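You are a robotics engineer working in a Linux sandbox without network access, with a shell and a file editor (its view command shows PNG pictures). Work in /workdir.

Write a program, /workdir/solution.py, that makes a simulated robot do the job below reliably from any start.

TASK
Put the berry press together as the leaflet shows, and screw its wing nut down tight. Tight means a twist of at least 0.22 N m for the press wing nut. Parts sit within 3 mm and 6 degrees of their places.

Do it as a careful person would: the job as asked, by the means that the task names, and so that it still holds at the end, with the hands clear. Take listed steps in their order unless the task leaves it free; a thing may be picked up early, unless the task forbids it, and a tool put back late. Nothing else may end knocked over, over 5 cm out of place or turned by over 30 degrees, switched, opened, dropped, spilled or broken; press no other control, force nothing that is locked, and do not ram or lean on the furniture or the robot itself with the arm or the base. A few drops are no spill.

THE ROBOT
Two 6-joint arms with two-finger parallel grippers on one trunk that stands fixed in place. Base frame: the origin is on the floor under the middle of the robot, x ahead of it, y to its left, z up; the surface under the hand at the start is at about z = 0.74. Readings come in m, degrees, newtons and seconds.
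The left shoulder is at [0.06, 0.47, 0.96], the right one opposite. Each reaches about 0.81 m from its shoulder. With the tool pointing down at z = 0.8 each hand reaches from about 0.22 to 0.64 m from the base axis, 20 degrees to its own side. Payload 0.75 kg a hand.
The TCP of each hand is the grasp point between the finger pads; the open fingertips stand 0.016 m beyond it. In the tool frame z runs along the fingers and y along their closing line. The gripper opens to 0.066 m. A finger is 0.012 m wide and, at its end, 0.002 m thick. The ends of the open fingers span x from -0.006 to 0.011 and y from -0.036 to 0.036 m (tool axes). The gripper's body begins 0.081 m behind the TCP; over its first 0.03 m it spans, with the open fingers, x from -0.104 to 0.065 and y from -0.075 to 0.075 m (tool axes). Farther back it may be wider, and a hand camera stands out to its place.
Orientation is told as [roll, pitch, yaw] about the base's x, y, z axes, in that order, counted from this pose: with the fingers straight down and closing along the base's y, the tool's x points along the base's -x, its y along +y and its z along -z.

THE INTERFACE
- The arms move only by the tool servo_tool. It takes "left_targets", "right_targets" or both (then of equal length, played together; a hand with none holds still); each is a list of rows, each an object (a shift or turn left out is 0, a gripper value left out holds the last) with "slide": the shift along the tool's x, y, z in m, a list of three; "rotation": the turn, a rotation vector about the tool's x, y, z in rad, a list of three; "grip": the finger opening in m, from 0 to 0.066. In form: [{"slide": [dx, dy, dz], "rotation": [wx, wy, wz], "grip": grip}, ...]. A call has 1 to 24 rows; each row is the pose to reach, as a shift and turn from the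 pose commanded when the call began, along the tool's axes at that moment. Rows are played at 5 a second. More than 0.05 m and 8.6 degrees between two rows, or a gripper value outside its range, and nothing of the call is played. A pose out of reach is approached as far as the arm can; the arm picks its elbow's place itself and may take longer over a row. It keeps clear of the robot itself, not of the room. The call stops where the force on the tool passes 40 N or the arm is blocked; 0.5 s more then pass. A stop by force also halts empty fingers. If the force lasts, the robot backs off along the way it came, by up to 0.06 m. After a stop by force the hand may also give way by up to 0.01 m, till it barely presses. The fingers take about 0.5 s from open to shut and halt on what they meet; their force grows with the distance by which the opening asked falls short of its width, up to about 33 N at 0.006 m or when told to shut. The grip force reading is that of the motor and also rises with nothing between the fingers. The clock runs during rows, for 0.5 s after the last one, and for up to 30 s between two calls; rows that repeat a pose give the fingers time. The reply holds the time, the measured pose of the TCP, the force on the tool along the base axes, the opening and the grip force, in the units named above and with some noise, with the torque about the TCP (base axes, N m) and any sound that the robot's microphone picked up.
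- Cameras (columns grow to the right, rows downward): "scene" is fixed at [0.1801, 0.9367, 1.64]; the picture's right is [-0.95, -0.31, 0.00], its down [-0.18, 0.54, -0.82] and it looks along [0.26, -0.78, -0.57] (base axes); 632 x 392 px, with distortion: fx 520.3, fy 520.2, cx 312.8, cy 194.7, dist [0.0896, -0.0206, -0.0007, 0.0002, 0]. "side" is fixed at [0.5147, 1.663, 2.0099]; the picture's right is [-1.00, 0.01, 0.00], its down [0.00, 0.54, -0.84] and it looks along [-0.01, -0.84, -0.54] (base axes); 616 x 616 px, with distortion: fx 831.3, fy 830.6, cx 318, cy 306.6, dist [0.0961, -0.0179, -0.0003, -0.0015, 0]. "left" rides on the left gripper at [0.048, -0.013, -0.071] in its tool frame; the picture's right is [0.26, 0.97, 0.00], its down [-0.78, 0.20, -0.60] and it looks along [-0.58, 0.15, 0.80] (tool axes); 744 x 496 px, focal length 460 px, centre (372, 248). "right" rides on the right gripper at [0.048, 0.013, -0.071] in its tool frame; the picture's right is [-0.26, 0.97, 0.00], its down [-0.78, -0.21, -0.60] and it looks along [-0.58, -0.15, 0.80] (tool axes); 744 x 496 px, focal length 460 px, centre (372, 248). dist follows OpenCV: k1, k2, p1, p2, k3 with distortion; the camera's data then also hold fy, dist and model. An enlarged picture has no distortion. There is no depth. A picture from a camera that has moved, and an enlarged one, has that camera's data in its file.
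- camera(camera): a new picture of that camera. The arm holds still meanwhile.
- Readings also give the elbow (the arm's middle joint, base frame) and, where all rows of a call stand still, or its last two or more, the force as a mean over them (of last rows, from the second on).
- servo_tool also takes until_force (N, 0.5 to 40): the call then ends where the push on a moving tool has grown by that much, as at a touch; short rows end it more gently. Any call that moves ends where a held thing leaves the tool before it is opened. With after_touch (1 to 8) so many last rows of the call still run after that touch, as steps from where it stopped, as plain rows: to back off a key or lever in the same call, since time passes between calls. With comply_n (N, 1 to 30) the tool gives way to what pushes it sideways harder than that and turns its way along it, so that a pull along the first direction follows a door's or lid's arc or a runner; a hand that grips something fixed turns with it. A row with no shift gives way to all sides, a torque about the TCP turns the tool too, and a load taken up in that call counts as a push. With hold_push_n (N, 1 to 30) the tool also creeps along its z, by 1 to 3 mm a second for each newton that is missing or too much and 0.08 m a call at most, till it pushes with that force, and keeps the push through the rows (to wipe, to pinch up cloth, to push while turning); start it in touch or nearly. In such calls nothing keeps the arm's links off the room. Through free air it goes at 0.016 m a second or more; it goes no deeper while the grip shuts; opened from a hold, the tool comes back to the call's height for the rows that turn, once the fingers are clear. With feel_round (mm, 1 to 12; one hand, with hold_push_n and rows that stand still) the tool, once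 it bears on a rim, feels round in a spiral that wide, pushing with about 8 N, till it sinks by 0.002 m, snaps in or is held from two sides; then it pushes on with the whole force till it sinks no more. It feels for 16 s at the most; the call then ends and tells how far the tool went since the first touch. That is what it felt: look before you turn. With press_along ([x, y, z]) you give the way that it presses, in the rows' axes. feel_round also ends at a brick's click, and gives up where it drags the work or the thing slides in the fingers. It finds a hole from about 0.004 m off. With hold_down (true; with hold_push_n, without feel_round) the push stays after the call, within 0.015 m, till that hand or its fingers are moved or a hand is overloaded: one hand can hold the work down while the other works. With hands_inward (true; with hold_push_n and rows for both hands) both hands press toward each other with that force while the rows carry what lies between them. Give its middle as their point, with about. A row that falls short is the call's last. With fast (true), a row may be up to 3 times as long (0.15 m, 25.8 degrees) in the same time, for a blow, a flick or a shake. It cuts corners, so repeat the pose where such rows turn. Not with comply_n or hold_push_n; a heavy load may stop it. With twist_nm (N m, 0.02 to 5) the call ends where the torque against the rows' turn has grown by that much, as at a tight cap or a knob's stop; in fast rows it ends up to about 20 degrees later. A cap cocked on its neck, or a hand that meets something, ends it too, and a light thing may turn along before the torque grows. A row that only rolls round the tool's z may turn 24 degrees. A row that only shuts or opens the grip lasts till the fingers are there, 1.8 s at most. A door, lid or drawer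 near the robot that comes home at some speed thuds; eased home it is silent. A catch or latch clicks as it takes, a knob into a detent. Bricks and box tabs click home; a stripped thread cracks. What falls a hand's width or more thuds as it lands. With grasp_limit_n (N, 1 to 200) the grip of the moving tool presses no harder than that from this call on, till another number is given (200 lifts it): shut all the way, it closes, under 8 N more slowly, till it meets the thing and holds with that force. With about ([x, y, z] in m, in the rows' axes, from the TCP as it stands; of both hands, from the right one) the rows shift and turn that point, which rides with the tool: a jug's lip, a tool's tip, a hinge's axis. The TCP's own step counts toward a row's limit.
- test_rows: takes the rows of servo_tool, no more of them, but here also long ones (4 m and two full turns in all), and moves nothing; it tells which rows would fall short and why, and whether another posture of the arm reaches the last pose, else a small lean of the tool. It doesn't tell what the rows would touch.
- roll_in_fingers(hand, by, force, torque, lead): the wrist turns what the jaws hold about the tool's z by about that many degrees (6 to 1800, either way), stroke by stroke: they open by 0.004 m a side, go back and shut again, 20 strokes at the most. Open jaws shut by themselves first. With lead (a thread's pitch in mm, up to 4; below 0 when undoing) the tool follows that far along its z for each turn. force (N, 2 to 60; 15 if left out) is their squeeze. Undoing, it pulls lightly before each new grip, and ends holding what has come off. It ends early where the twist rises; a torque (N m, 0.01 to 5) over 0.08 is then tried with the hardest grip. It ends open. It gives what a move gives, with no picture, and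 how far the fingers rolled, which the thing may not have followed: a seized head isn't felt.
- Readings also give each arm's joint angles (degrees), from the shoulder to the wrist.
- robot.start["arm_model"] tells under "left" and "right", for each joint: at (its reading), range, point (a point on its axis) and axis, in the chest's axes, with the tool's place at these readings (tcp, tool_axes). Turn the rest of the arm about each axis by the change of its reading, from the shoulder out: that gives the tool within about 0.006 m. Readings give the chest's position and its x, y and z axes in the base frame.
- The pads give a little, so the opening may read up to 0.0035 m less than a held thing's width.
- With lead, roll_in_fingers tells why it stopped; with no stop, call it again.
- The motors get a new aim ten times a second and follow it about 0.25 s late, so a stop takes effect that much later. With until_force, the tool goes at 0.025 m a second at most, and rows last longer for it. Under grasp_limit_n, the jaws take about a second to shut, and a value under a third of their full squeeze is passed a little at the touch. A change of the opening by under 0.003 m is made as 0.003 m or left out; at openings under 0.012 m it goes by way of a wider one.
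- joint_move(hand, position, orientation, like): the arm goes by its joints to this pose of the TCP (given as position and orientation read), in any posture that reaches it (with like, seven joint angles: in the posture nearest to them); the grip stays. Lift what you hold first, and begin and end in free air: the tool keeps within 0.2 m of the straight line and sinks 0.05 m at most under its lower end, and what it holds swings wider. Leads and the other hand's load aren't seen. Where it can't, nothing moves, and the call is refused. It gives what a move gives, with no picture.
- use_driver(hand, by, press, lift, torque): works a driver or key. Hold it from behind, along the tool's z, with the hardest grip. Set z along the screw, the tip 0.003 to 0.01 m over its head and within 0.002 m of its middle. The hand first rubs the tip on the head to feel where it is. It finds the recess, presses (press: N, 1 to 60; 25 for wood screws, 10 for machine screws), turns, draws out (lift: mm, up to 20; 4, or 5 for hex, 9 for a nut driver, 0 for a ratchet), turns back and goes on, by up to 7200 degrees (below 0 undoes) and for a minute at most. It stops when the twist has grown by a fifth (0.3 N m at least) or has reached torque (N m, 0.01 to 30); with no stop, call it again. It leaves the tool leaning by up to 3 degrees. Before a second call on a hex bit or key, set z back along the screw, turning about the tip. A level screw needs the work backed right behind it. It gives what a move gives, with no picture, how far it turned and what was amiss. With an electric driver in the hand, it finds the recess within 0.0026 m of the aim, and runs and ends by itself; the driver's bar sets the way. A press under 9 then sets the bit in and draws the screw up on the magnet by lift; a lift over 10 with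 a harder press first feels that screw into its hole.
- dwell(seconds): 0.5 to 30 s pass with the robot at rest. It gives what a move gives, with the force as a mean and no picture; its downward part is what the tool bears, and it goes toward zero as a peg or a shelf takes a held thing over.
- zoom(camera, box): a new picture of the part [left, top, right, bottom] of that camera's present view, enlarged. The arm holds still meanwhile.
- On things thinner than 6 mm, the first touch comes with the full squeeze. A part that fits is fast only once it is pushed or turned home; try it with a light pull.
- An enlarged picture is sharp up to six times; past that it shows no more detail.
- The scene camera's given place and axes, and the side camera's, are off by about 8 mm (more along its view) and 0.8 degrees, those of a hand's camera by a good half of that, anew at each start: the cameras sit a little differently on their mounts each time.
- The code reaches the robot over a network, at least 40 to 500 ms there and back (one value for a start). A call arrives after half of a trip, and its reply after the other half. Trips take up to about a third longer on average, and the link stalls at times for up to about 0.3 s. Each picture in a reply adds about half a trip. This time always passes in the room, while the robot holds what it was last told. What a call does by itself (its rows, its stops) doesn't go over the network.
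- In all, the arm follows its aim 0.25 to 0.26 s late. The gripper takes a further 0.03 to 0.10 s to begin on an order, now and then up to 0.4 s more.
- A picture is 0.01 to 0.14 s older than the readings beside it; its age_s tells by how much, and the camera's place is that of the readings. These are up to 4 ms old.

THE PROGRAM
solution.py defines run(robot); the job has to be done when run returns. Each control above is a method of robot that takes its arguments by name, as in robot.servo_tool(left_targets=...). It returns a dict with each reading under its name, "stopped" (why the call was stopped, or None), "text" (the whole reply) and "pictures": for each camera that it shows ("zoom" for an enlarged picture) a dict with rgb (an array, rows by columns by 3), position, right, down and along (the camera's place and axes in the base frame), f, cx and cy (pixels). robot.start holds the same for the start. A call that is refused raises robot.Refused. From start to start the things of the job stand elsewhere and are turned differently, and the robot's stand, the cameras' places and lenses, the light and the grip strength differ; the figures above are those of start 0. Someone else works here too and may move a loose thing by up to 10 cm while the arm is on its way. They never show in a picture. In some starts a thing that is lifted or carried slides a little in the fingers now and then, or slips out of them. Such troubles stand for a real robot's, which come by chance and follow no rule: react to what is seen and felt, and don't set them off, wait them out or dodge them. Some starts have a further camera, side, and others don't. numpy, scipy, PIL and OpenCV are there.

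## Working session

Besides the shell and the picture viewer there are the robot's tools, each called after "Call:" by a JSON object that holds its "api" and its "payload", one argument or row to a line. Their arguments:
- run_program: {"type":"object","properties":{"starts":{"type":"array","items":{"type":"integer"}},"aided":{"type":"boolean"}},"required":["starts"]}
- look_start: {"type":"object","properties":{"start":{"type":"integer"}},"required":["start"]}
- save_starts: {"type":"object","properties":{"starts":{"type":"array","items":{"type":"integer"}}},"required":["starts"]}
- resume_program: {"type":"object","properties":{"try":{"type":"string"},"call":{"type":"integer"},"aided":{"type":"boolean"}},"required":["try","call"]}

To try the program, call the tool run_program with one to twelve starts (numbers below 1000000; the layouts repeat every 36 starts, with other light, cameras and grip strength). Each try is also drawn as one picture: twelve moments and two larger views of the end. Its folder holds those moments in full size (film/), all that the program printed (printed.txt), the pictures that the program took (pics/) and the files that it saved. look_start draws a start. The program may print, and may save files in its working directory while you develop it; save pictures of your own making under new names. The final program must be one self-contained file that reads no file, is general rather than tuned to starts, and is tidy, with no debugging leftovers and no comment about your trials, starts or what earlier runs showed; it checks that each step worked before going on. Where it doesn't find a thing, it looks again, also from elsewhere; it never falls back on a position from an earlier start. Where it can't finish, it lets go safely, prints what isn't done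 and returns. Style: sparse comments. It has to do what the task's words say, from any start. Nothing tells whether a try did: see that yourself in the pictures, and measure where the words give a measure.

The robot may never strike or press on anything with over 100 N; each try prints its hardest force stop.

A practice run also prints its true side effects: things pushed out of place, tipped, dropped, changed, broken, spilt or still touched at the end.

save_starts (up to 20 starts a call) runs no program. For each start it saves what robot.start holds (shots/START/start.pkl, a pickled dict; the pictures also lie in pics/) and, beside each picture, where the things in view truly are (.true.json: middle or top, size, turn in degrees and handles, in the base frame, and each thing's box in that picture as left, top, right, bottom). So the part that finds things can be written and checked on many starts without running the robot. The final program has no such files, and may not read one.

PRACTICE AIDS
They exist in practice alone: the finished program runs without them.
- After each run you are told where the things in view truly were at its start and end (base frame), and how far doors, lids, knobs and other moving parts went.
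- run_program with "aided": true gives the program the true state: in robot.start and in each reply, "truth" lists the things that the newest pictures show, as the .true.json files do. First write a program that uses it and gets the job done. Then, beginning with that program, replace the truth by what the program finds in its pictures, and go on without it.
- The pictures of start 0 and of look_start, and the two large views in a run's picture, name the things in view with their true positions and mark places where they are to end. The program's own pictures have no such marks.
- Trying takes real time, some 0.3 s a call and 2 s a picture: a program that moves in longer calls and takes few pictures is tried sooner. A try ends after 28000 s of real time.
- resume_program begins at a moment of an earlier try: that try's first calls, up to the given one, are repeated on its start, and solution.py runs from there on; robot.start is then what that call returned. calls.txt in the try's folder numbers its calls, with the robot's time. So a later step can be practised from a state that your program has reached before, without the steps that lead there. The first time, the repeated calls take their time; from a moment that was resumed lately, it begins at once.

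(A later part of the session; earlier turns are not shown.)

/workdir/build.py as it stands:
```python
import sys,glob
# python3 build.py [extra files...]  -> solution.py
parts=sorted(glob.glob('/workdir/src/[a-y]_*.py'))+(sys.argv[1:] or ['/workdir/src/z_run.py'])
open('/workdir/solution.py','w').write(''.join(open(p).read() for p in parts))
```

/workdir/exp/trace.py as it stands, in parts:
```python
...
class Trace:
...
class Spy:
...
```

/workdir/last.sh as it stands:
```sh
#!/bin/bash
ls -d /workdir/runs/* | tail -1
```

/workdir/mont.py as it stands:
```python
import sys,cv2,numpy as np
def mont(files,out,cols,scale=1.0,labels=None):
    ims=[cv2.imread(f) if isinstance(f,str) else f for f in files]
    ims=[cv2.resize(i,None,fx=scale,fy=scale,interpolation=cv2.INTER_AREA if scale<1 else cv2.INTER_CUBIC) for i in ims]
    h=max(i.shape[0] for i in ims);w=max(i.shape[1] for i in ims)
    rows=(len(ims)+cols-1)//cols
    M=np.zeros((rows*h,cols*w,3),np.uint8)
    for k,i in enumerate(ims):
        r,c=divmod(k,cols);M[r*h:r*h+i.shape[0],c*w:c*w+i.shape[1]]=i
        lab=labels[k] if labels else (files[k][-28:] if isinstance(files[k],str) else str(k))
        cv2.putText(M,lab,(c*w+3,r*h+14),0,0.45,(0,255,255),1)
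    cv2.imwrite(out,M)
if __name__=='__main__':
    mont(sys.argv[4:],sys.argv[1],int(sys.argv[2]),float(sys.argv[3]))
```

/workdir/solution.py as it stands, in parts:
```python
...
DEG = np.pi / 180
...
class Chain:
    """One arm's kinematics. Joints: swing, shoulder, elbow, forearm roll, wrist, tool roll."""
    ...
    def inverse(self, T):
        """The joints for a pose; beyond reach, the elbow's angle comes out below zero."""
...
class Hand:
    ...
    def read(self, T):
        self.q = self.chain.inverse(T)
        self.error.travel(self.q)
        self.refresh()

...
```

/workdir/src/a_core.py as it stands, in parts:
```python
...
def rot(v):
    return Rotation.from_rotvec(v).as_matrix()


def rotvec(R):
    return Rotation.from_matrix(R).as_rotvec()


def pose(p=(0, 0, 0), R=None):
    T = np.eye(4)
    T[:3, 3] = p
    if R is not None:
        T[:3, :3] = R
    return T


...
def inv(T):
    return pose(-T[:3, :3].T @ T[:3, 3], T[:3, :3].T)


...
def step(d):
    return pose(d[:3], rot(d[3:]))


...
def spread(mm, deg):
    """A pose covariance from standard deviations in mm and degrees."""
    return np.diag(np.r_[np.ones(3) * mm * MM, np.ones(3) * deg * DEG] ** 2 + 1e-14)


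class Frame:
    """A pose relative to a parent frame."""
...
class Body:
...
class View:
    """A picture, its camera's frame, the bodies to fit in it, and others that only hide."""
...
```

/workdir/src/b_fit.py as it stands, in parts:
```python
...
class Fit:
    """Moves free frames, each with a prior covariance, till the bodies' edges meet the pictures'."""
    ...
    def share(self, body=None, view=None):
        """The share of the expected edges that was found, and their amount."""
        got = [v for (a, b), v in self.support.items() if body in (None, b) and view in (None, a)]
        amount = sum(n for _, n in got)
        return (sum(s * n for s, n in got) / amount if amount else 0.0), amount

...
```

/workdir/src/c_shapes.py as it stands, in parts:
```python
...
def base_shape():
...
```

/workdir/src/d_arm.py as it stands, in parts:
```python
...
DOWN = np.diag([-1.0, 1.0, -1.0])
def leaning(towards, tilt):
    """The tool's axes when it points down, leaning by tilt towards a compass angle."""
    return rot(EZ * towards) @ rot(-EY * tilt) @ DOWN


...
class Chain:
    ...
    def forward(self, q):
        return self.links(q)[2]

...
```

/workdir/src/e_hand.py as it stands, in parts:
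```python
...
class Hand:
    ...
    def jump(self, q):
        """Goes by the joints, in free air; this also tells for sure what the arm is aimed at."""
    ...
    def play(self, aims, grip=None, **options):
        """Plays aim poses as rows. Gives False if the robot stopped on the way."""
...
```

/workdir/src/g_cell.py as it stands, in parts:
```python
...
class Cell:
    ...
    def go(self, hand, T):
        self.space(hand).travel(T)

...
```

```bash
cd /workdir; sed -n 1,60p runs/008_start5/solution.py | grep -v '^$' | tail -45 | cut -c1-200; echo; cat tmp/an1.py | cut -c1-200 | head -40
```

```text
import cv2
import numpy as np
from scipy.ndimage import uniform_filter1d
from scipy.spatial.transform import Rotation
MM = 0.001
DEG = np.pi / 180
EX, EY, EZ = np.eye(3)
# ---------------------------------------------------------------- rigid poses
def unit(v):
    v = np.asarray(v, float)
    return v / (np.linalg.norm(v, axis=-1, keepdims=True) + 1e-12)
def rot(v):
    return Rotation.from_rotvec(v).as_matrix()
def rotvec(R):
    return Rotation.from_matrix(R).as_rotvec()
def pose(p=(0, 0, 0), R=None):
    T = np.eye(4)
    T[:3, 3] = p
    if R is not None:
        T[:3, :3] = R
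    return T
def upright(p, yaw=0.0):
    return pose(p, rot(EZ * yaw))
def inv(T):
    return pose(-T[:3, :3].T @ T[:3, 3], T[:3, :3].T)
def apply(T, P):
    return np.asarray(P, float) @ T[:3, :3].T + T[:3, 3]
def step(d):
    return pose(d[:3], rot(d[3:]))
def gap(A, B):
    """The shift and turn from pose A to pose B, in A's axes."""
    D = inv(A) @ B
    return np.r_[D[:3, 3], rotvec(D[:3, :3])]
def shifted(T, d):
    return pose(T[:3, 3] + d, T[:3, :3])
def yaw_of(T):

import sys; sys.path.insert(0,'/workdir')
from dev import *
FS={1:finger_shape(1),-1:finger_shape(-1)}; BS=base_shape()
out={}; ims=[]
for st in(5,17):
    log,start=pickle.load(open(f'runs/008_start{st}/log.pkl','rb'))
    for h in('right','left'):
        ch=Chain(start['arm_model'][h],np.array(start['chest position']))
        tool=Frame(read_pose(start,h)); fing=[Body(FS[s],Frame(pose([0,s*.033,0]),tool)) for s in(1,-1)]
        v=View(start['pictures'][h],bodies=fing); mount=Frame(inv(tool.T)@v.given,tool); v.frame=mount
        f=Fit([v],{mount:spread([3,3,6],.35)}).run(80); print(st,h,f.share())
        B=Body(BS,Frame(pose([.53,-.05,.74]))); rows=[]; err=np.eye(4)
        for hh,tag,cmd,r,p in log:
            if hh!=h: continue
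            Tr=read_pose(r,h); q=np.radians(r[h+'_joint angles'])[ch.use]; qr=ch.inverse(Tr,q); qc=ch.inverse(cmd,q); Tt=None; sh=0
            if p is not None:
                best=None
                for seed in range(3):
                    tool.T=Tr@err; v=View(p,mount,[B],fing)
                    f=Fit([v],{tool:spread(5,2.5) if tag!='small' else spread(2,.7)}).run(60 if tag!='small' else 14,seed); sh=f.share()[0]
                    if best is None or sh>best[0]: best=(sh,tool.T.copy(),np.sqrt(np.diag(f.cov)))
                    if sh>.65: break
                sh,Tt,sd=best; tool.T=Tt
                if sh>.6: err=inv(Tr)@Tt
                if tag!='small':
                    g=gap(Tr,Tt)
                    if st==5: print(tag,round(sh,2),(g[:3]/MM).round(1),(g[3:]/DEG).round(2),'sd',(sd[:3]/MM).round(2),'q',(qr/DEG).round(0),'lag',((qr-qc)/DEG).round(2))
                    if len(rows) in(3,9): ims.append(draw(v))
            rows.append(dict(tag=tag,cmd=cmd,Tr=Tr,Tt=Tt,q=q,qr=qr,qc=qc,sh=sh,F=r[h+'_force'],Tq=r[h+'_ft_torque']))
        out[st,h]=(start['arm_model'][h],start['chest position'],rows)
pickle.dump(out,open('tmp/an1.pkl','wb')); mont(ims[::2],'tmp/m1.png',2,.8)
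```

```bash
cd /workdir; cat > tmp/t.py <<'E'
exec(open('dev.py').read())
np.set_printoptions(precision=2,suppress=True,linewidth=190,floatmode='fixed',sign=' ')
out=pickle.load(open('tmp/an1.pkl','rb'))
model,chest,rows=out[5,'right']; ch=Chain(model,np.array(chest))
rs=[r for r in rows if r['tag']=='small']
r0=rs[0]
for r in rs[:22]:
    qc=ch.inverse(r['cmd'])-ch.inverse(r0['cmd']); qr=ch.inverse(r['Tr'])-ch.inverse(r0['Tr']); qt=ch.inverse(r['Tt'])-ch.inverse(r0['Tt']) if r['Tt'] is not None else np.zeros(6)
    print(qc/DEG,qr/DEG,qt/DEG,(r['q']-r0['q'])/DEG*ch.signs)
E
python3 tmp/t.py; sed -n '/^def run/,$p' runs/008_start5/solution.py | cut -c1-220 | tail -32
```

```text
[ 0.00  0.00  0.00  0.00  0.00  0.00] [ 0.00  0.00  0.00  0.00  0.00  0.00] [ 0.00  0.00  0.00  0.00  0.00  0.00] [ 0.00  0.00  0.00  0.00  0.00  0.00]
def run(robot):
    log=[]; rng=np.random.default_rng(1)
    def snap(h,tag,cmd,r,pic=True):
        p=robot.camera(camera=h)['pictures'][h] if pic else None
        log.append((h,tag,cmd.copy(),{k:v for k,v in r.items() if k not in('pictures','text')},p))
    def servo(h,cmd,T,n=None):
        d=gap(cmd,T); n=n or int(max(np.linalg.norm(d[:3])/.03,np.linalg.norm(d[3:])/.12))+1
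        rows=[dict(slide=(d[:3]*(i+1)/n).tolist(),rotation=(d[3:]*(i+1)/n).tolist()) for i in range(n)]
        return robot.servo_tool(**{h+'_targets':rows+rows[-1:]})
    B=np.array([.53,-.05,.79])
    for h,ang,home in(('right',42,[.3,-.3,1.05]),('left',-48,[.3,.3,1.05])):
        ch=Chain(robot.start['arm_model'][h],np.array(robot.start['chest position']))
        cmd=pose(home,leaning(ang*DEG,0)); r=robot.joint_move(hand=h,**told(cmd))
        def lookpose(a,tilt,dist,roll=0):
            R=leaning(a*DEG,tilt*DEG)@rot(EZ*roll*DEG); ray=R@unit([-.5,0,.86]); cam=B-ray*dist
            return pose(cam-R@[.048,0,-.07],R)
        n=0
        while n<16:
            T=lookpose(ang+rng.uniform(-50,50),rng.uniform(-10,35),rng.uniform(.24,.36),rng.uniform(-30,30))
            if ch.stretch(T)>.975 or T[2,3]<(.9 if h=='left' else .86) or (np.hypot(*(T[:2,3]-B[:2]))<.13 and T[2,3]<.99): continue
            r=servo(h,cmd,T); cmd=T; snap(h,'big',cmd,r); n+=1
        T=lookpose(ang,22,.27); r=servo(h,cmd,T); cmd=T; snap(h,'start',cmd,r)
        for axis in (EZ,heading(ang*DEG),heading((ang+90)*DEG)):
            for k,d in enumerate([2]*6+[-2]*12+[2]*6):
                T=shifted(cmd,axis*d*MM); r=servo(h,cmd,T); cmd=T; snap(h,'small',cmd,r,k%2==1)
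        T=pose(home,leaning(ang*DEG,0)); r=servo(h,cmd,T); cmd=T
    pickle.dump((log,{k:v for k,v in robot.start.items()}),open('log.pkl','wb'))Traceback (most recent call last):
  File "/workdir/tmp/t.py", line 8, in <module>
    qc=ch.inverse(r['cmd'])-ch.inverse(r0['cmd']); qr=ch.inverse(r['Tr'])-ch.inverse(r0['Tr']); qt=ch.inverse(r['Tt'])-ch.inverse(r0['Tt']) if r['Tt'] is not None else np.zeros(6)
                                                                                                                       ~~~~~~~~~~^^^^^^^^^^
  File "/workdir/src/d_arm.py", line 81, in inverse
    w = T[..., :3, 3] - self.hand * T[..., :3, 2] - self.shoulder
        ~^^^^^^^^^^^^
TypeError: 'NoneType' object is not subscriptable
```

```bash
cd /workdir; cat > tmp/t.py <<'E'
exec(open('dev.py').read())
np.set_printoptions(precision=2,suppress=True,linewidth=190,floatmode='fixed',sign=' ')
out=pickle.load(open('tmp/an1.pkl','rb'))
model,chest,rows=out[5,'right']; ch=Chain(model,np.array(chest))
rs=[r for r in rows if r['tag']=='small' and r['Tt'] is not None]
r0=rs[0]
for r in rs[:14]:
    qc=ch.inverse(r['cmd'])-ch.inverse(r0['cmd']); qr=ch.inverse(r['Tr'])-ch.inverse(r0['Tr']); qt=ch.inverse(r['Tt'])-ch.inverse(r0['Tt'])
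    print(qc/DEG,qr/DEG,qt/DEG,(r['q']-r0['q'])/DEG*ch.signs)
log,start=pickle.load(open(f'runs/008_start5/log.pkl','rb'))
print(log[20][3])
E
python3 tmp/t.py; head -30 runs/011_start0/calls.txt | cut -c1-250 | tail -8
```

```text
[ 0.00  0.00  0.00  0.00  0.00  0.00] [ 0.00  0.00  0.00  0.00  0.00  0.00] [ 0.00  0.00  0.00  0.00  0.00  0.00] [ 0.00  0.00  0.00  0.00  0.00  0.00]
[ 0.00 -0.33 -0.35 -0.00  0.68  0.00] [-0.07 -0.41  0.01  0.23  0.71 -0.33] [ 0.02 -0.41 -0.04  0.02  0.79 -0.03] [ 0.00 -0.50  0.00  0.00  0.80  0.00]
[ 0.00 -0.64 -0.71 -0.00  1.35  0.01] [-0.06 -0.78 -0.01  0.21  1.29 -0.31] [ 0.04 -0.73 -0.13  0.01  1.40 -0.03] [ 0.00 -0.80 -0.10  0.00  1.40  0.10]
[ 0.00 -0.33 -0.35 -0.00  0.68  0.00] [ 0.03 -0.77 -0.18  0.03  1.05 -0.09] [ 0.06 -0.77 -0.19 -0.00  1.10  0.01] [ 0.00 -0.80 -0.10 -0.10  1.10  0.10]
[ 0.00  0.00  0.00  0.00  0.00  0.00] [ 0.03 -0.84 -0.14  0.05  0.18 -0.10] [ 0.09 -0.78 -0.20 -0.04  0.27  0.05] [ 0.10 -0.80 -0.10 -0.10  0.30  0.10]
[ 0.00  0.33  0.34  0.00 -0.67 -0.00] [ 0.02 -0.85  0.08  0.06 -0.53 -0.11] [ 0.11 -0.77  0.01 -0.08 -0.45  0.10] [ 0.10 -0.80  0.10 -0.10 -0.40  0.10]
[ 0.00  0.68  0.67  0.01 -1.34 -0.01] [ 0.07 -0.64  0.18  0.04 -0.94 -0.06] [ 0.12 -0.60  0.12 -0.08 -0.86  0.11] [ 0.10 -0.70  0.20 -0.10 -0.80  0.10]
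[ 0.00  1.03  0.99  0.01 -2.01 -0.01] [ 0.07 -0.27  0.56  0.04 -1.69 -0.06] [ 0.13 -0.21  0.56 -0.08 -1.70  0.09] [ 0.10 -0.30  0.60 -0.10 -1.60  0.10]
[ 0.00  1.38  1.30  0.01 -2.68 -0.01] [ 0.11  0.17  0.77  0.02 -2.33 -0.01] [ 0.15  0.22  0.75 -0.10 -2.33  0.14] [ 0.10  0.10  0.80 -0.10 -2.20  0.10]
[ 0.00  1.03  0.99  0.01 -2.01 -0.01] [ 0.11  0.20  0.85  0.02 -1.96 -0.01] [ 0.16  0.23  0.87 -0.10 -2.01  0.15] [ 0.10  0.20  0.90 -0.10 -1.90  0.10]
[ 0.00  0.68  0.67  0.01 -1.34 -0.01] [ 0.13  0.15  0.88 -0.01 -1.34  0.03] [ 0.15  0.22  0.85 -0.02 -1.33  0.05] [ 0.10  0.20  0.90 -0.10 -1.30  0.10]
[ 0.00  0.33  0.34  0.00 -0.67 -0.00] [ 0.13  0.18  0.75  0.03 -0.53 -0.09] [ 0.17  0.20  0.79 -0.03 -0.57  0.06] [ 0.10  0.10  0.80 -0.10 -0.50  0.10]
[ 0.00  1.00 -0.70 -0.00 -0.31  0.00] [ 0.14  0.10  0.03  0.04 -0.43 -0.08] [ 0.18  0.18 -0.14 -0.05 -0.28  0.09] [ 0.20  0.10 -0.10 -0.10 -0.20  0.10]
[ 0.01  1.68 -1.75 -0.00  0.07  0.01] [ 0.13  0.37 -1.14  0.05  0.07 -0.10] [ 0.21  0.41 -1.17 -0.09  0.13  0.15] [ 0.20  0.40 -1.20 -0.10  0.20  0.10]
{'stopped': None, 'time_s': 44.2, 'left_position': [0.3084, 0.1755, 1.0973], 'left_orientation': [1.0, 0.7, -0.2], 'left_force': [-0.4, 0.9, -0.4], 'left_ft_torque': [-0.01, 0.02, -0.01], 'left_gripper_width': 0.0661, 'left_finger_force': 0.2, 'left_joint angles': [49.9, 6.5, 0.0, 74.8, 0.0, 100.0, 49.7], 'left_elbow': [0.1199, 0.399, 1.2509], 'right_position': [0.421, -0.151, 0.8983], 'right_orientation': [0.0, -19.6, 42.1], 'right_force': [2.0, 0.2, -4.6], 'right_ft_torque': [0.1, -0.08, 0.07], 'right_gripper_width': 0.0661, 'right_finger_force': 0.0, 'right_joint angles': [41.4, 18.0, 0.0, 99.8, 0.3, 42.6, -0.9], 'right_elbow': [0.172, -0.371, 1.2269], "right joints allow a turn about the tool's z of": [170.0, -170.0], 'chest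 position': [-0.0002, -0.0, 0.96], 'chest axes': [[1.0, 0.0, 0.0], [0.0, 1.0, 0.0], [0.0, 0.0, 1.0]]}
23 28.9 s servo_tool
24 29.9 s servo_tool
25 31.1 s servo_tool
26 32.2 s servo_tool
27 33.3 s servo_tool
28 34.4 s servo_tool
29 35.5 s servo_tool
30 36.6 s servo_tool
```

```bash
cd /workdir; cat > exp/e2.py <<'E'

def run(robot):
    robot = Spy(robot)
    cell = Cell(robot)
    h = cell.right
    log = []
    h.jump(h.q)
    T = pose([0.42, -0.15, 0.93], leaning(42 * DEG, 20 * DEG))
    cell.go(h, T)
    q0 = h.chain.inverse(h.aim)
    def rec(tag):
        q = h.q.copy(); a = h.chain.zero + h.chain.signs * np.radians(h.angles)[h.chain.use]
        p = robot.camera(camera='right')['pictures']['right']
        log.append((tag, Trace.t, h.chain.inverse(h.aim), q, a, h.chain.inverse(View(p).given @ inv(h.given_mount)), p))
    def to(d, tag, rows=2):
        h.play([h.chain.forward(q0 + d * DEG * np.ones(6))] * rows); rec(tag)
    rec('start')
    for d in list(np.arange(0.2, 2.01, 0.2)) + list(np.arange(1.8, -0.01, -0.2)):
        to(d, 'sweep')
    pickle.dump((log, q0, robot.start), open('log.pkl', 'wb'))
E
python3 build.py exp/trace.py exp/e2.py
```

```text
(no output)
```

Call:
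{"api": "run_program", "payload": {
  "starts": [0]
}}

```text
start 0: the program ran to its end; ended at 35 s after 44 calls; force stops 0; side effects: none; picture: runs/012_start0/film.png
truly, at the start (base frame, m): press stave middle [0.502, 0.284, 0.803], turned -90.0 degrees; press stave middle [0.502, 0.22, 0.803], turned -90.0 degrees; press stave middle [0.502, 0.156, 0.803], turned -90.0 degrees; press stave middle [0.55, 0.284, 0.803], turned -90.0 degrees; press stave middle [0.55, 0.22, 0.803], turned -90.0 degrees; press stave middle [0.55, 0.156, 0.803], turned -90.0 degrees; press stave middle [0.598, 0.284, 0.803], turned -90.0 degrees; press stave middle [0.598, 0.22, 0.803], turned -90.0 degrees; press stave middle [0.598, 0.156, 0.803], turned -90.0 degrees; drain grid middle [0.641, -0.251, 0.75], turned -78.0 degrees; basket hoop middle [0.449, -0.254, 0.758], turned -88.0 degrees; pressing plate middle [0.497, -0.409, 0.783], turned -74.0 degrees; pressing block middle [0.632, -0.366, 0.756], turned -81.0 degrees; thrust collar middle [0.597, -0.468, 0.745], turned -83.0 degrees; press wing nut middle [0.724, -0.395, 0.758], turned -124.0 degrees
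truly, at the end (base frame, m): press stave middle [0.502, 0.284, 0.803], turned -90.0 degrees; press stave middle [0.502, 0.22, 0.803], turned -90.0 degrees; press stave middle [0.502, 0.156, 0.803], turned -90.0 degrees; press stave middle [0.55, 0.284, 0.803], turned -90.0 degrees; press stave middle [0.55, 0.22, 0.803], turned -90.0 degrees; press stave middle [0.55, 0.156, 0.803], turned -90.0 degrees; press stave middle [0.598, 0.284, 0.803], turned -90.0 degrees; press stave middle [0.598, 0.22, 0.803], turned -90.0 degrees; press stave middle [0.598, 0.156, 0.803], turned -90.0 degrees; drain grid middle [0.641, -0.251, 0.75], turned -78.0 degrees; basket hoop middle [0.449, -0.254, 0.758], turned -88.0 degrees; pressing plate middle [0.497, -0.409, 0.783], turned -74.0 degrees; pressing block middle [0.632, -0.366, 0.756], turned -81.0 degrees; thrust collar middle [0.597, -0.468, 0.745], turned -83.0 degrees; press wing nut middle [0.724, -0.395, 0.758], turned -124.0 degrees
```

```bash
cd /workdir; cat > tmp/t.py <<'E'
import sys
exec(open('dev.py').read())
np.set_printoptions(precision=2,suppress=True,linewidth=220,floatmode='fixed',sign=' ')
log,q0,st=pickle.load(open(sys.argv[1]+'/log.pkl','rb'))
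class R:
    def __init__(s,st): s.start=st
c=Cell(R(st)); h=c.right
B=Body(base_shape(),Frame(pose([.53,-.05,.74]))); t0=None
for tag,t,a,q,ang,qc,p in log:
    if t0 is None: h.tool.T=h.chain.forward(q)
    v=View(p,h.camera,[B],h.fingers); f=Fit([v],{h.tool:spread(8,2.5)}).run(70 if t0 is None else 20)
    qt=h.chain.inverse(h.tool.T)
    if t0 is None: t0=qt-ang
    print(f'{(a-q0)[0]/DEG:4.1f}',(q-q0)/DEG,(ang-q0)/DEG,(qc-q0)[3:]/DEG,(qt-t0-q0)/DEG,round(f.share()[0],2))
E
python3 tmp/t.py $(./last.sh)
```

```text
 0.0 [-0.05  1.06  0.74  0.07 -0.02 -0.19] [-0.07  1.07  0.79  0.06 -0.01 -0.23] [ 0.06 -0.09 -0.26] [-0.07  1.07  0.79  0.06 -0.01 -0.23] 0.83
 0.2 [-0.05  1.03  0.81  0.06 -0.06 -0.18] [-0.07  1.07  0.79  0.06 -0.01 -0.13] [ 0.03 -0.03 -0.16] [-0.05  1.06  0.79  0.02  0.07 -0.12] 0.83
 0.4 [ 0.22  1.03  0.82  0.03  0.34  0.18] [ 0.23  1.07  0.79  0.06  0.39  0.17] [ 0.03  0.28  0.15] [ 0.28  1.07  0.82 -0.17  0.39  0.41] 0.83
 0.6 [ 0.42  1.11  0.80  0.26  1.07  0.42] [ 0.43  1.17  0.79  0.26  0.99  0.37] [ 0.30  0.99  0.34] [ 0.28  1.15  0.88  0.39  1.02  0.18] 0.83
 0.8 [ 0.42  1.14  1.37  0.99  0.47  0.40] [ 0.43  1.17  1.29  0.96  0.59  0.37] [ 0.97  0.54  0.38] [ 0.33  1.17  1.39  1.00  0.55  0.27] 0.85
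 1.0 [ 0.67  1.42  1.29  0.85  1.16  0.84] [ 0.73  1.47  1.29  0.86  1.09  0.77] [ 0.82  1.09  0.81] [ 0.56  1.41  1.41  0.89  1.11  0.58] 0.85
 1.2 [ 0.83  1.63  1.32  1.16  1.41  0.89] [ 0.83  1.67  1.29  1.16  1.39  0.87] [ 1.12  1.37  0.83] [ 0.69  1.62  1.45  1.23  1.34  0.57] 0.83
 1.4 [ 1.10  1.76  1.58  1.43  1.41  1.07] [ 1.13  1.77  1.59  1.46  1.39  0.97] [ 1.44  1.34  1.00] [ 0.94  1.74  1.72  1.51  1.34  0.74] 0.83
 1.6 [ 1.44  1.86  1.87  1.32  1.51  1.47] [ 1.43  1.87  1.79  1.26  1.59  1.47] [ 1.33  1.49  1.43] [ 1.29  1.87  1.99  1.37  1.48  1.21] 0.84
 1.8 [ 1.44  1.95  2.29  1.77  1.48  1.47] [ 1.43  1.97  2.19  1.66  1.59  1.47] [ 1.68  1.53  1.46] [ 1.29  1.93  2.46  1.73  1.45  1.21] 0.83
 2.0 [ 1.75  2.36  2.37  1.77  2.17  1.99] [ 1.73  2.37  2.39  1.76  2.19  1.87] [ 1.76  2.20  1.92] [ 1.54  2.34  2.59  1.82  2.07  1.61] 0.84
 1.8 [ 1.80  2.39  2.35  1.52  2.08  2.10] [ 1.73  2.47  2.29  1.56  2.09  2.07] [ 1.54  2.02  2.01] [ 1.57  2.36  2.58  1.64  1.94  1.70] 0.83
 1.6 [ 1.76  2.40  2.34  1.64  1.48  1.96] [ 1.73  2.47  2.29  1.66  1.49  1.97] [ 1.63  1.47  1.94] [ 1.59  2.36  2.56  1.69  1.34  1.66] 0.83
 1.4 [ 1.71  2.38  2.26  1.57  1.60  1.48] [ 1.73  2.47  2.19  1.56  1.59  1.47] [ 1.54  1.59  1.40] [ 1.55  2.37  2.42  1.58  1.50  1.16] 0.83
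 1.2 [ 1.62  2.40  1.92  1.06  1.64  1.34] [ 1.63  2.37  1.89  1.06  1.59  1.37] [ 1.05  1.59  1.30] [ 1.44  2.36  2.12  1.10  1.51  1.04] 0.83
 1.0 [ 1.33  2.33  1.83  0.99  1.31  1.20] [ 1.33  2.37  1.79  0.96  1.39  1.17] [ 0.98  1.28  1.09] [ 1.17  2.35  1.92  1.05  1.23  0.81] 0.84
 0.8 [ 1.05  2.33  1.54  0.89  1.00  0.79] [ 1.03  2.37  1.49  0.86  0.99  0.77] [ 0.88  0.97  0.71] [ 0.98  2.35  1.64  0.86  0.95  0.63] 0.82
 0.6 [ 0.86  2.10  1.50  0.86  0.68  0.53] [ 0.83  2.17  1.39  0.76  0.69  0.57] [ 0.78  0.68  0.52] [ 0.75  2.14  1.52  0.83  0.68  0.33] 0.83
 0.4 [ 0.55  1.86  1.31  0.75  0.61  0.21] [ 0.53  1.97  1.19  0.66  0.69  0.27] [ 0.72  0.62  0.19] [ 0.45  1.91  1.30  0.74  0.65  0.06] 0.83
 0.2 [ 0.26  1.80  1.13  0.73  0.45 -0.06] [ 0.33  1.87  0.99  0.66  0.49 -0.03] [ 0.61  0.48  0.01] [ 0.14  1.87  1.08  0.80  0.55 -0.30] 0.84
-0.0 [ 0.02  1.67  0.74  0.61  0.38 -0.30] [ 0.03  1.67  0.69  0.46  0.39 -0.23] [ 0.49  0.41 -0.22] [ 0.05  1.70  0.78  0.39  0.38 -0.16] 0.84
```

```bash
cd /workdir; cat > exp/e2.py <<'E'

def run(robot):
    robot = Spy(robot)
    cell = Cell(robot)
    h = cell.right
    log = []
    h.jump(h.q)
    T = pose([0.42, -0.15, 0.93], leaning(42 * DEG, 20 * DEG))
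    cell.go(h, T)
    def rec(tag): log.append((tag, Trace.t, h.chain.inverse(h.aim), h.q.copy(), h.aim.copy()))
    rec('start')
    for tag, d in (('slide y', [0, .002, 0, 0, 0, 0]), ('turn x', [0, 0, 0, .004, 0, 0]), ('turn y', [0, 0, 0, 0, .004, 0]), ('turn z', [0, 0, 0, 0, 0, .004])):
        for k in range(10):
            h.play([h.aim @ step(np.array(d))] * 2); rec(tag)
    for j in (0, 2, 4):
        for k in range(10):
            h.play([h.chain.forward(h.chain.inverse(h.aim) + np.eye(6)[j] * .2 * DEG)] * 2); rec('joint %d' % j)
    for k in range(10):
        h.jump(h.chain.inverse(h.aim) + .2 * DEG); rec('jump')
    pickle.dump(log, open('log.pkl', 'wb'))
E
python3 build.py exp/trace.py exp/e2.py
```

```text
(no output)
```

Call:
{"api": "run_program", "payload": {
  "starts": [0]
}}

```text
start 0: the program ran to its end; ended at 92 s after 83 calls; force stops 0; side effects: none; picture: runs/013_start0/film.png
truly, at the start (base frame, m): press stave middle [0.502, 0.284, 0.803], turned -90.0 degrees; press stave middle [0.502, 0.22, 0.803], turned -90.0 degrees; press stave middle [0.502, 0.156, 0.803], turned -90.0 degrees; press stave middle [0.55, 0.284, 0.803], turned -90.0 degrees; press stave middle [0.55, 0.22, 0.803], turned -90.0 degrees; press stave middle [0.55, 0.156, 0.803], turned -90.0 degrees; press stave middle [0.598, 0.284, 0.803], turned -90.0 degrees; press stave middle [0.598, 0.22, 0.803], turned -90.0 degrees; press stave middle [0.598, 0.156, 0.803], turned -90.0 degrees; drain grid middle [0.641, -0.251, 0.75], turned -78.0 degrees; basket hoop middle [0.449, -0.254, 0.758], turned -88.0 degrees; pressing plate middle [0.497, -0.409, 0.783], turned -74.0 degrees; pressing block middle [0.632, -0.366, 0.756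], turned -81.0 degrees; thrust collar middle [0.597, -0.468, 0.745], turned -83.0 degrees; press wing nut middle [0.724, -0.395, 0.758], turned -124.0 degrees
truly, at the end (base frame, m): press stave middle [0.502, 0.284, 0.803], turned -90.0 degrees; press stave middle [0.502, 0.22, 0.803], turned -90.0 degrees; press stave middle [0.502, 0.156, 0.803], turned -90.0 degrees; press stave middle [0.55, 0.284, 0.803], turned -90.0 degrees; press stave middle [0.55, 0.22, 0.803], turned -90.0 degrees; press stave middle [0.55, 0.156, 0.803], turned -90.0 degrees; press stave middle [0.598, 0.284, 0.803], turned -90.0 degrees; press stave middle [0.598, 0.22, 0.803], turned -90.0 degrees; press stave middle [0.598, 0.156, 0.803], turned -90.0 degrees; drain grid middle [0.641, -0.251, 0.75], turned -78.0 degrees; basket hoop middle [0.449, -0.254, 0.758], turned -88.0 degrees; pressing plate middle [0.497, -0.409, 0.783], turned -74.0 degrees; pressing block middle [0.632, -0.366, 0.756], turned -81.0 degrees; thrust collar middle [0.597, -0.468, 0.745], turned -83.0 degrees; press wing nut middle [0.724, -0.395, 0.758], turned -124.0 degrees
```

```bash
cd /workdir; cat > tmp/t.py <<'E'
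import pickle,sys,numpy as np
np.set_printoptions(precision=2,suppress=True,linewidth=170,floatmode='fixed',sign=' ')
log=pickle.load(open(sys.argv[1]+'/log.pkl','rb'))
D=np.pi/180; q0=log[0][2]
for tag,t,a,q,A in log: print(f'{tag:8s}',(a-q0)/D,(q-a)/D)
E
python3 tmp/t.py $(./last.sh)
```

```text
start    [ 0.00  0.00  0.00  0.00  0.00  0.00] [-0.05  1.04  0.80  0.07 -0.16 -0.19]
slide y  [ 0.28 -0.00  0.00 -0.14 -0.00  0.35] [-0.33  1.04  0.78  0.11 -0.24 -0.29]
slide y  [ 0.56 -0.00  0.00 -0.28 -0.00  0.71] [-0.26  1.02  0.79  0.09 -0.23 -0.21]
slide y  [ 0.83  0.00  0.00 -0.41 -0.00  1.06] [-0.36  0.97  0.84  0.15 -0.23 -0.34]
slide y  [ 1.11  0.00 -0.00 -0.55  0.00  1.41] [-0.31  0.99  0.82  0.18 -0.23 -0.41]
slide y  [ 1.39  0.01 -0.01 -0.69  0.01  1.76] [-0.32  1.00  0.82  0.15 -0.24 -0.29]
slide y  [ 1.67  0.02 -0.02 -0.83  0.01  2.12] [-0.38  0.97  0.83  0.19 -0.22 -0.38]
slide y  [ 1.95  0.02 -0.03 -0.97  0.02  2.47] [-0.30  0.95  0.86  0.15 -0.33 -0.27]
slide y  [ 2.23  0.03 -0.05 -1.10  0.03  2.82] [-0.42  0.92  0.89  0.08 -0.32 -0.33]
slide y  [ 2.50  0.05 -0.07 -1.24  0.04  3.17] [-0.42  0.93  0.83  0.13 -0.28 -0.46]
slide y  [ 2.78  0.06 -0.09 -1.38  0.05  3.53] [-0.36  0.87  0.88  0.12 -0.26 -0.39]
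turn x   [ 2.89  0.07 -0.10 -1.75  0.07  3.88] [-0.34  0.88  0.85  0.12 -0.05 -0.28]
turn x   [ 3.00  0.07 -0.10 -2.11  0.09  4.23] [-0.34  0.85  0.81  0.04  0.12 -0.22]
turn x   [ 3.11  0.08 -0.11 -2.48  0.11  4.58] [-0.40  0.86  0.75  0.38  0.15 -0.52]
turn x   [ 3.23  0.09 -0.12 -2.84  0.13  4.93] [-0.18  0.88  0.69 -0.10  0.02  0.02]
turn x   [ 3.34  0.10 -0.13 -3.21  0.16  5.28] [-0.25  0.86  0.69  0.25  0.01 -0.28]
turn x   [ 3.45  0.11 -0.15 -3.57  0.18  5.63] [-0.36  0.83  0.72  0.34  0.01 -0.45]
turn x   [ 3.56  0.12 -0.16 -3.93  0.21  5.98] [-0.32  0.81  0.73  0.23  0.03 -0.33]
turn x   [ 3.67  0.13 -0.17 -4.30  0.24  6.33] [-0.32  0.80  0.72  0.27  0.04 -0.35]
turn x   [ 3.78  0.14 -0.18 -4.66  0.27  6.67] [-0.33  0.82  0.66  0.34  0.17 -0.42]
turn x   [ 3.89  0.15 -0.19 -5.02  0.31  7.02] [-0.31  0.81  0.67  0.24  0.19 -0.33]
turn y   [ 3.88  0.26 -0.41 -4.98  0.65  6.98] [-0.32  0.67  0.93  0.20 -0.17 -0.31]
turn y   [ 3.88  0.37 -0.64 -4.93  0.98  6.93] [-0.31  0.58  1.05  0.19  0.08 -0.22]
turn y   [ 3.87  0.48 -0.86 -4.89  1.32  6.89] [-0.29  0.44  1.29  0.12 -0.35 -0.14]
turn y   [ 3.86  0.60 -1.08 -4.84  1.66  6.85] [-0.27  0.33  1.14  0.14 -0.02 -0.15]
turn y   [ 3.86  0.71 -1.31 -4.80  2.00  6.81] [-0.25  0.25  1.30  0.09 -0.33 -0.11]
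turn y   [ 3.85  0.82 -1.53 -4.75  2.34  6.77] [-0.20  0.25  1.34 -0.07 -0.37  0.04]
turn y   [ 3.85  0.94 -1.76 -4.71  2.68  6.73] [-0.16  0.33  1.22 -0.11 -0.26  0.19]
turn y   [ 3.84  1.05 -1.98 -4.67  3.01  6.69] [-0.20  0.39  0.89 -0.02  0.07 -0.04]
turn y   [ 3.83  1.17 -2.21 -4.63  3.35  6.65] [-0.21  0.36  0.99 -0.03 -0.02 -0.05]
turn y   [ 3.83  1.28 -2.44 -4.59  3.69  6.61] [-0.20  0.34  1.05 -0.04 -0.09 -0.04]
turn z   [ 3.83  1.28 -2.44 -4.59  3.69  6.84] [-0.19  0.34  1.02 -0.04 -0.07 -0.26]
turn z   [ 3.83  1.28 -2.44 -4.59  3.69  7.07] [-0.18  0.37  0.96 -0.04 -0.03 -0.48]
turn z   [ 3.83  1.28 -2.44 -4.59  3.69  7.30] [-0.15  0.38  0.96  0.17 -0.04 -0.43]
turn z   [ 3.83  1.28 -2.44 -4.59  3.69  7.53] [-0.15  0.40  0.91  0.17 -0.01 -0.66]
turn z   [ 3.83  1.28 -2.44 -4.59  3.69  7.76] [-0.14  0.42  0.88  0.01  0.23 -0.30]
turn z   [ 3.83  1.28 -2.44 -4.59  3.69  7.99] [-0.14  0.47  0.80  0.07 -0.03 -0.19]
turn z   [ 3.83  1.28 -2.44 -4.59  3.69  8.21] [-0.15  0.44  0.80  0.09  0.09 -0.44]
turn z   [ 3.83  1.28 -2.44 -4.59  3.69  8.44] [-0.17  0.47  0.70  0.38  0.24 -0.60]
turn z   [ 3.83  1.28 -2.44 -4.59  3.69  8.67] [-0.16  0.44  0.78  0.36  0.10 -0.80]
turn z   [ 3.83  1.28 -2.44 -4.59  3.69  8.90] [-0.14  0.46  0.73  0.32  0.14 -0.89]
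joint 0  [ 4.03  1.28 -2.44 -4.59  3.69  8.90] [-0.34  0.47  0.70  0.33  0.15 -0.61]
joint 0  [ 4.23  1.28 -2.44 -4.59  3.69  8.90] [-0.45  0.51  0.65  0.38  0.17 -0.46]
joint 0  [ 4.43  1.28 -2.44 -4.59  3.69  8.90] [-0.32  0.50  0.63  0.26  0.21 -0.07]
joint 0  [ 4.63  1.28 -2.44 -4.59  3.69  8.90] [-0.28  0.53  0.62  0.15  0.01 -0.15]
joint 0  [ 4.83  1.28 -2.44 -4.59  3.69  8.90] [-0.37  0.56  0.55  0.15  0.04 -0.14]
joint 0  [ 5.03  1.28 -2.44 -4.59  3.69  8.90] [-0.25  0.55  0.55 -0.02  0.08  0.07]
joint 0  [ 5.23  1.28 -2.44 -4.59  3.69  8.90] [-0.28  0.51  0.61 -0.01  0.06  0.04]
joint 0  [ 5.43  1.28 -2.44 -4.59  3.69  8.90] [-0.24  0.60  0.49 -0.00  0.19  0.07]
joint 0  [ 5.63  1.28 -2.44 -4.59  3.69  8.90] [-0.33  0.63  0.41 -0.00  0.24  0.08]
joint 0  [ 5.83  1.28 -2.44 -4.59  3.69  8.90] [-0.22  0.59  0.53 -0.02  0.16  0.10]
joint 2  [ 5.83  1.28 -2.24 -4.59  3.69  8.90] [-0.26  0.56  0.40  0.11  0.01 -0.01]
joint 2  [ 5.83  1.28 -2.04 -4.59  3.69  8.90] [-0.26  0.61  0.48  0.14 -0.24 -0.11]
joint 2  [ 5.83  1.28 -1.84 -4.59  3.69  8.90] [-0.25  0.63  0.28  0.30  0.14 -0.11]
joint 2  [ 5.83  1.28 -1.64 -4.59  3.69  8.90] [-0.24  0.60  0.15  0.29  0.09 -0.09]
joint 2  [ 5.83  1.28 -1.44 -4.59  3.69  8.90] [-0.21  0.61  0.19  0.29  0.45 -0.16]
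joint 2  [ 5.83  1.28 -1.24 -4.59  3.69  8.90] [-0.18  0.66  0.03  0.17  0.47 -0.06]
joint 2  [ 5.83  1.28 -1.04 -4.59  3.69  8.90] [-0.20  0.64  0.21  0.19  0.10 -0.17]
joint 2  [ 5.83  1.28 -0.84 -4.59  3.69  8.90] [-0.17  0.69  0.22  0.18 -0.04 -0.12]
joint 2  [ 5.83  1.28 -0.64 -4.59  3.69  8.90] [-0.20  0.64  0.15  0.00  0.29 -0.04]
joint 2  [ 5.83  1.28 -0.44 -4.59  3.69  8.90] [-0.19  0.68  0.12  0.03  0.28 -0.04]
joint 4  [ 5.83  1.28 -0.44 -4.59  3.89  8.90] [-0.21  0.66  0.37  0.02 -0.14 -0.04]
joint 4  [ 5.83  1.28 -0.44 -4.59  4.09  8.90] [-0.18  0.66  0.37  0.18  0.05 -0.03]
joint 4  [ 5.83  1.28 -0.44 -4.59  4.29  8.90] [-0.19  0.67  0.37  0.20 -0.07 -0.05]
joint 4  [ 5.83  1.28 -0.44 -4.59  4.49  8.90] [-0.16  0.61  0.52  0.18 -0.36 -0.01]
joint 4  [ 5.83  1.28 -0.44 -4.59  4.69  8.90] [-0.15  0.66  0.48 -0.05  0.26  0.11]
joint 4  [ 5.83  1.28 -0.44 -4.59  4.89  8.90] [-0.15  0.67  0.47 -0.05  0.07  0.12]
joint 4  [ 5.83  1.28 -0.44 -4.59  5.09  8.90] [-0.15  0.71  0.42 -0.03 -0.02  0.10]
joint 4  [ 5.83  1.28 -0.44 -4.59  5.29  8.90] [-0.17  0.69  0.53  0.13  0.19  0.17]
joint 4  [ 5.83  1.28 -0.44 -4.59  5.49  8.90] [-0.17  0.69  0.53  0.13 -0.01  0.17]
joint 4  [ 5.83  1.28 -0.44 -4.59  5.69  8.90] [-0.16  0.67  0.54  0.12 -0.22  0.18]
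jump     [ 6.03  1.48 -0.24 -4.39  5.89  9.10] [-0.30  0.51  0.30  0.12  0.07 -0.09]
jump     [ 6.23  1.68 -0.04 -4.19  6.09  9.30] [-0.25  0.25  0.43 -0.25 -0.17  0.06]
jump     [ 6.43  1.88  0.16 -3.99  6.29  9.50] [-0.32  0.18  0.38 -0.11 -0.28 -0.02]
jump     [ 6.63  2.08  0.36 -3.79  6.49  9.70] [-0.18  0.24  0.36 -0.28 -0.21  0.10]
jump     [ 6.83  2.28  0.56 -3.59  6.69  9.90] [-0.39  0.19  0.46 -0.06 -0.30 -0.15]
jump     [ 7.03  2.48  0.76 -3.39  6.89 10.10] [-0.14  0.30  0.38 -0.15 -0.11  0.21]
jump     [ 7.23  2.68  0.96 -3.19  7.09 10.30] [-0.28  0.51  0.11 -0.21  0.13 -0.00]
jump     [ 7.43  2.88  1.16 -2.99  7.29 10.50] [-0.35  0.29  0.30 -0.03 -0.09 -0.19]
jump     [ 7.63  3.08  1.36 -2.79  7.49 10.70] [-0.18  0.38  0.21 -0.22 -0.17  0.07]
jump     [ 7.83  3.28  1.56 -2.59  7.69 10.90] [-0.34  0.24  0.35 -0.01 -0.32 -0.12]
```

```bash
cd /workdir; cat > tmp/t.py <<'E'
exec(open('dev.py').read())
st=pickle.load(open('shots/0/start.pkl','rb')); ch=Chain(st['arm_model']['right'],np.array(st['chest position']))
L3=[(t,a,q) for tag,t,a,q,A in pickle.load(open('runs/013_start0/log.pkl','rb'))]
L1=[(t,a,q) for tag,t,a,q,f in pickle.load(open('runs/011_start0/log.pkl','rb'))[0]][:56]
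L2=[(r[1],r[2],r[3]) for r in pickle.load(open('runs/012_start0/log.pkl','rb'))[0]]
from scipy.optimize import minimize
def quant(T,gp,ga,mode):
    T=T.copy()
    if gp: T[:3,3]=np.round(T[:3,3]/gp)*gp
    if ga:
        if mode=='rpy':
            e=Rotation.from_matrix(T[:3,:3]@DOWN).as_euler('xyz',degrees=True); T[:3,:3]=Rotation.from_euler('xyz',np.round(e/ga)*ga,degrees=True).as_matrix()@DOWN
        elif mode=='rpyrad':
            e=Rotation.from_matrix(T[:3,:3]@DOWN).as_euler('xyz'); T[:3,:3]=Rotation.from_euler('xyz',np.round(e/ga)*ga).as_matrix()@DOWN
        elif mode=='quat':
            e=Rotation.from_matrix(T[:3,:3]).as_quat(); T[:3,:3]=Rotation.from_quat(np.round(e/ga)*ga).as_matrix()
        elif mode=='rotvec':
            T[:3,:3]=rot(np.round(rotvec(T[:3,:3])/ga)*ga)
        elif mode=='mat':
            T[:3,:3]=Rotation.from_matrix(np.round(T[:3,:3]/ga)*ga).as_matrix()
    return T
def err(L,gp,ga,mode):
    A=np.array([ch.inverse(quant(ch.forward(a),gp,ga,mode)) for t,a,q in L])/DEG; Q=np.array([q for t,a,q in L])/DEG
    out=[]
    for j in range(6):
        best=9
        for c in np.arange(-.3,1.4,.05):
            for h in np.arange(0.1,.9,.05):
                p=Q[:-1,j]; m=A[1:,j]+c; p=p+(m-p)*.05; p=np.clip(p,m-h,m+h)
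                best=min(best,np.sqrt(np.mean((p-Q[1:,j])**2)))
        out.append(best)
    return np.array(out)
for gp,ga,mode in ((0,0,''),(.001,0,''),(0,1,'rpy'),(0,.5,'rpy'),(0,.01,'rpyrad'),(0,.01,'quat'),(0,.005,'quat'),(0,.01,'rotvec'),(0,.01,'mat'),(.001,1,'rpy')):
    print(gp,ga,mode,np.round(err(L3,gp,ga,mode),2),np.round(err(L1,gp,ga,mode),2),np.round(err(L2,gp,ga,mode),2))
E
python3 tmp/t.py
```

```text
0 0  [0.05 0.05 0.09 0.11 0.15 0.16] [0.08 0.07 0.13 0.24 0.18 0.23] [0.1  0.07 0.11 0.18 0.23 0.16]
0.001 0  [0.06 0.04 0.09 0.11 0.15 0.16] [0.09 0.06 0.12 0.25 0.17 0.25] [0.11 0.08 0.13 0.19 0.24 0.18]
0 1 rpy [0.1  0.08 0.13 0.19 0.22 0.24] [0.14 0.12 0.22 0.33 0.34 0.37] [0.16 0.07 0.19 0.26 0.25 0.25]
0 0.5 rpy [0.06 0.05 0.11 0.14 0.18 0.18] [0.11 0.08 0.13 0.34 0.25 0.32] [0.12 0.1  0.17 0.23 0.29 0.23]
0 0.01 rpyrad [0.06 0.06 0.1  0.14 0.19 0.19] [0.11 0.07 0.15 0.39 0.24 0.3 ] [0.13 0.06 0.13 0.21 0.26 0.27]
0 0.01 quat [0.14 0.07 0.12 0.19 0.22 0.26] [0.15 0.12 0.2  0.57 0.4  0.44] [0.1  0.12 0.21 0.18 0.36 0.24]
0 0.005 quat [0.08 0.04 0.09 0.17 0.17 0.2 ] [0.09 0.08 0.15 0.31 0.23 0.26] [0.11 0.08 0.16 0.2  0.25 0.24]
0 0.01 rotvec [0.06 0.06 0.13 0.16 0.2  0.17] [0.11 0.08 0.16 0.34 0.27 0.3 ] [0.09 0.09 0.16 0.18 0.27 0.19]
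0 0.01 mat [0.07 0.05 0.1  0.13 0.19 0.17] [0.09 0.07 0.13 0.27 0.2  0.26] [0.11 0.07 0.12 0.18 0.27 0.19]
0.001 1 rpy [0.09 0.08 0.13 0.18 0.21 0.23] [0.15 0.11 0.21 0.34 0.34 0.38] [0.16 0.08 0.19 0.26 0.25 0.25]
```

```bash
cd /workdir; cat > exp/e2.py <<'E'

def run(robot):
    robot = Spy(robot)
    cell = Cell(robot)
    h = cell.right
    log = []; rng = np.random.default_rng(0)
    h.jump(h.q)
    T = pose([0.40, -0.25, 1.02], leaning(30 * DEG, 30 * DEG))
    cell.go(h, T)
    def rec(tag, s): log.append((tag, s, h.chain.inverse(h.aim), h.q.copy(), h.aim.copy()))
    S = np.array([1, -1, 1, 1, 1, 1])
    for tag in ('servo', 'servo', 'jump'):
        for s in (1, -1):
            for k in range(10):
                q = h.chain.inverse(h.aim) + s * S * rng.uniform(1.1, 1.5, 6) * DEG
                if tag == 'jump': h.jump(q); h.play([h.aim])
                else: h.play([h.chain.forward(q)] * 3)
                if k: rec(tag, s)
    pickle.dump(log, open('log.pkl', 'wb'))
E
python3 build.py exp/trace.py exp/e2.py
```

```text
(no output)
```

Call:
{"api": "run_program", "payload": {
  "starts": [0]
}}

```text
start 0: the program ran to its end; ended at 97 s after 83 calls; force stops 0; side effects: none; picture: runs/014_start0/film.png
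truly, at the start (base frame, m): press stave middle [0.502, 0.284, 0.803], turned -90.0 degrees; press stave middle [0.502, 0.22, 0.803], turned -90.0 degrees; press stave middle [0.502, 0.156, 0.803], turned -90.0 degrees; press stave middle [0.55, 0.284, 0.803], turned -90.0 degrees; press stave middle [0.55, 0.22, 0.803], turned -90.0 degrees; press stave middle [0.55, 0.156, 0.803], turned -90.0 degrees; press stave middle [0.598, 0.284, 0.803], turned -90.0 degrees; press stave middle [0.598, 0.22, 0.803], turned -90.0 degrees; press stave middle [0.598, 0.156, 0.803], turned -90.0 degrees; drain grid middle [0.641, -0.251, 0.75], turned -78.0 degrees; basket hoop middle [0.449, -0.254, 0.758], turned -88.0 degrees; pressing plate middle [0.497, -0.409, 0.783], turned -74.0 degrees; pressing block middle [0.632, -0.366, 0.756], turned -81.0 degrees; thrust collar middle [0.597, -0.468, 0.745], turned -83.0 degrees; press wing nut middle [0.724, -0.395, 0.758], turned -124.0 degrees
truly, at the end (base frame, m): press stave middle [0.502, 0.284, 0.803], turned -90.0 degrees; press stave middle [0.502, 0.22, 0.803], turned -90.0 degrees; press stave middle [0.502, 0.156, 0.803], turned -90.0 degrees; press stave middle [0.55, 0.284, 0.803], turned -90.0 degrees; press stave middle [0.55, 0.22, 0.803], turned -90.0 degrees; press stave middle [0.55, 0.156, 0.803], turned -90.0 degrees; press stave middle [0.598, 0.284, 0.803], turned -90.0 degrees; press stave middle [0.598, 0.22, 0.803], turned -90.0 degrees; press stave middle [0.598, 0.156, 0.803], turned -90.0 degrees; drain grid middle [0.641, -0.251, 0.75], turned -78.0 degrees; basket hoop middle [0.449, -0.254, 0.758], turned -88.0 degrees; pressing plate middle [0.497, -0.409, 0.783], turned -74.0 degrees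; pressing block middle [0.632, -0.366, 0.756], turned -81.0 degrees; thrust collar middle [0.597, -0.468, 0.745], turned -83.0 degrees; press wing nut middle [0.724, -0.395, 0.758], turned -124.0 degrees
```

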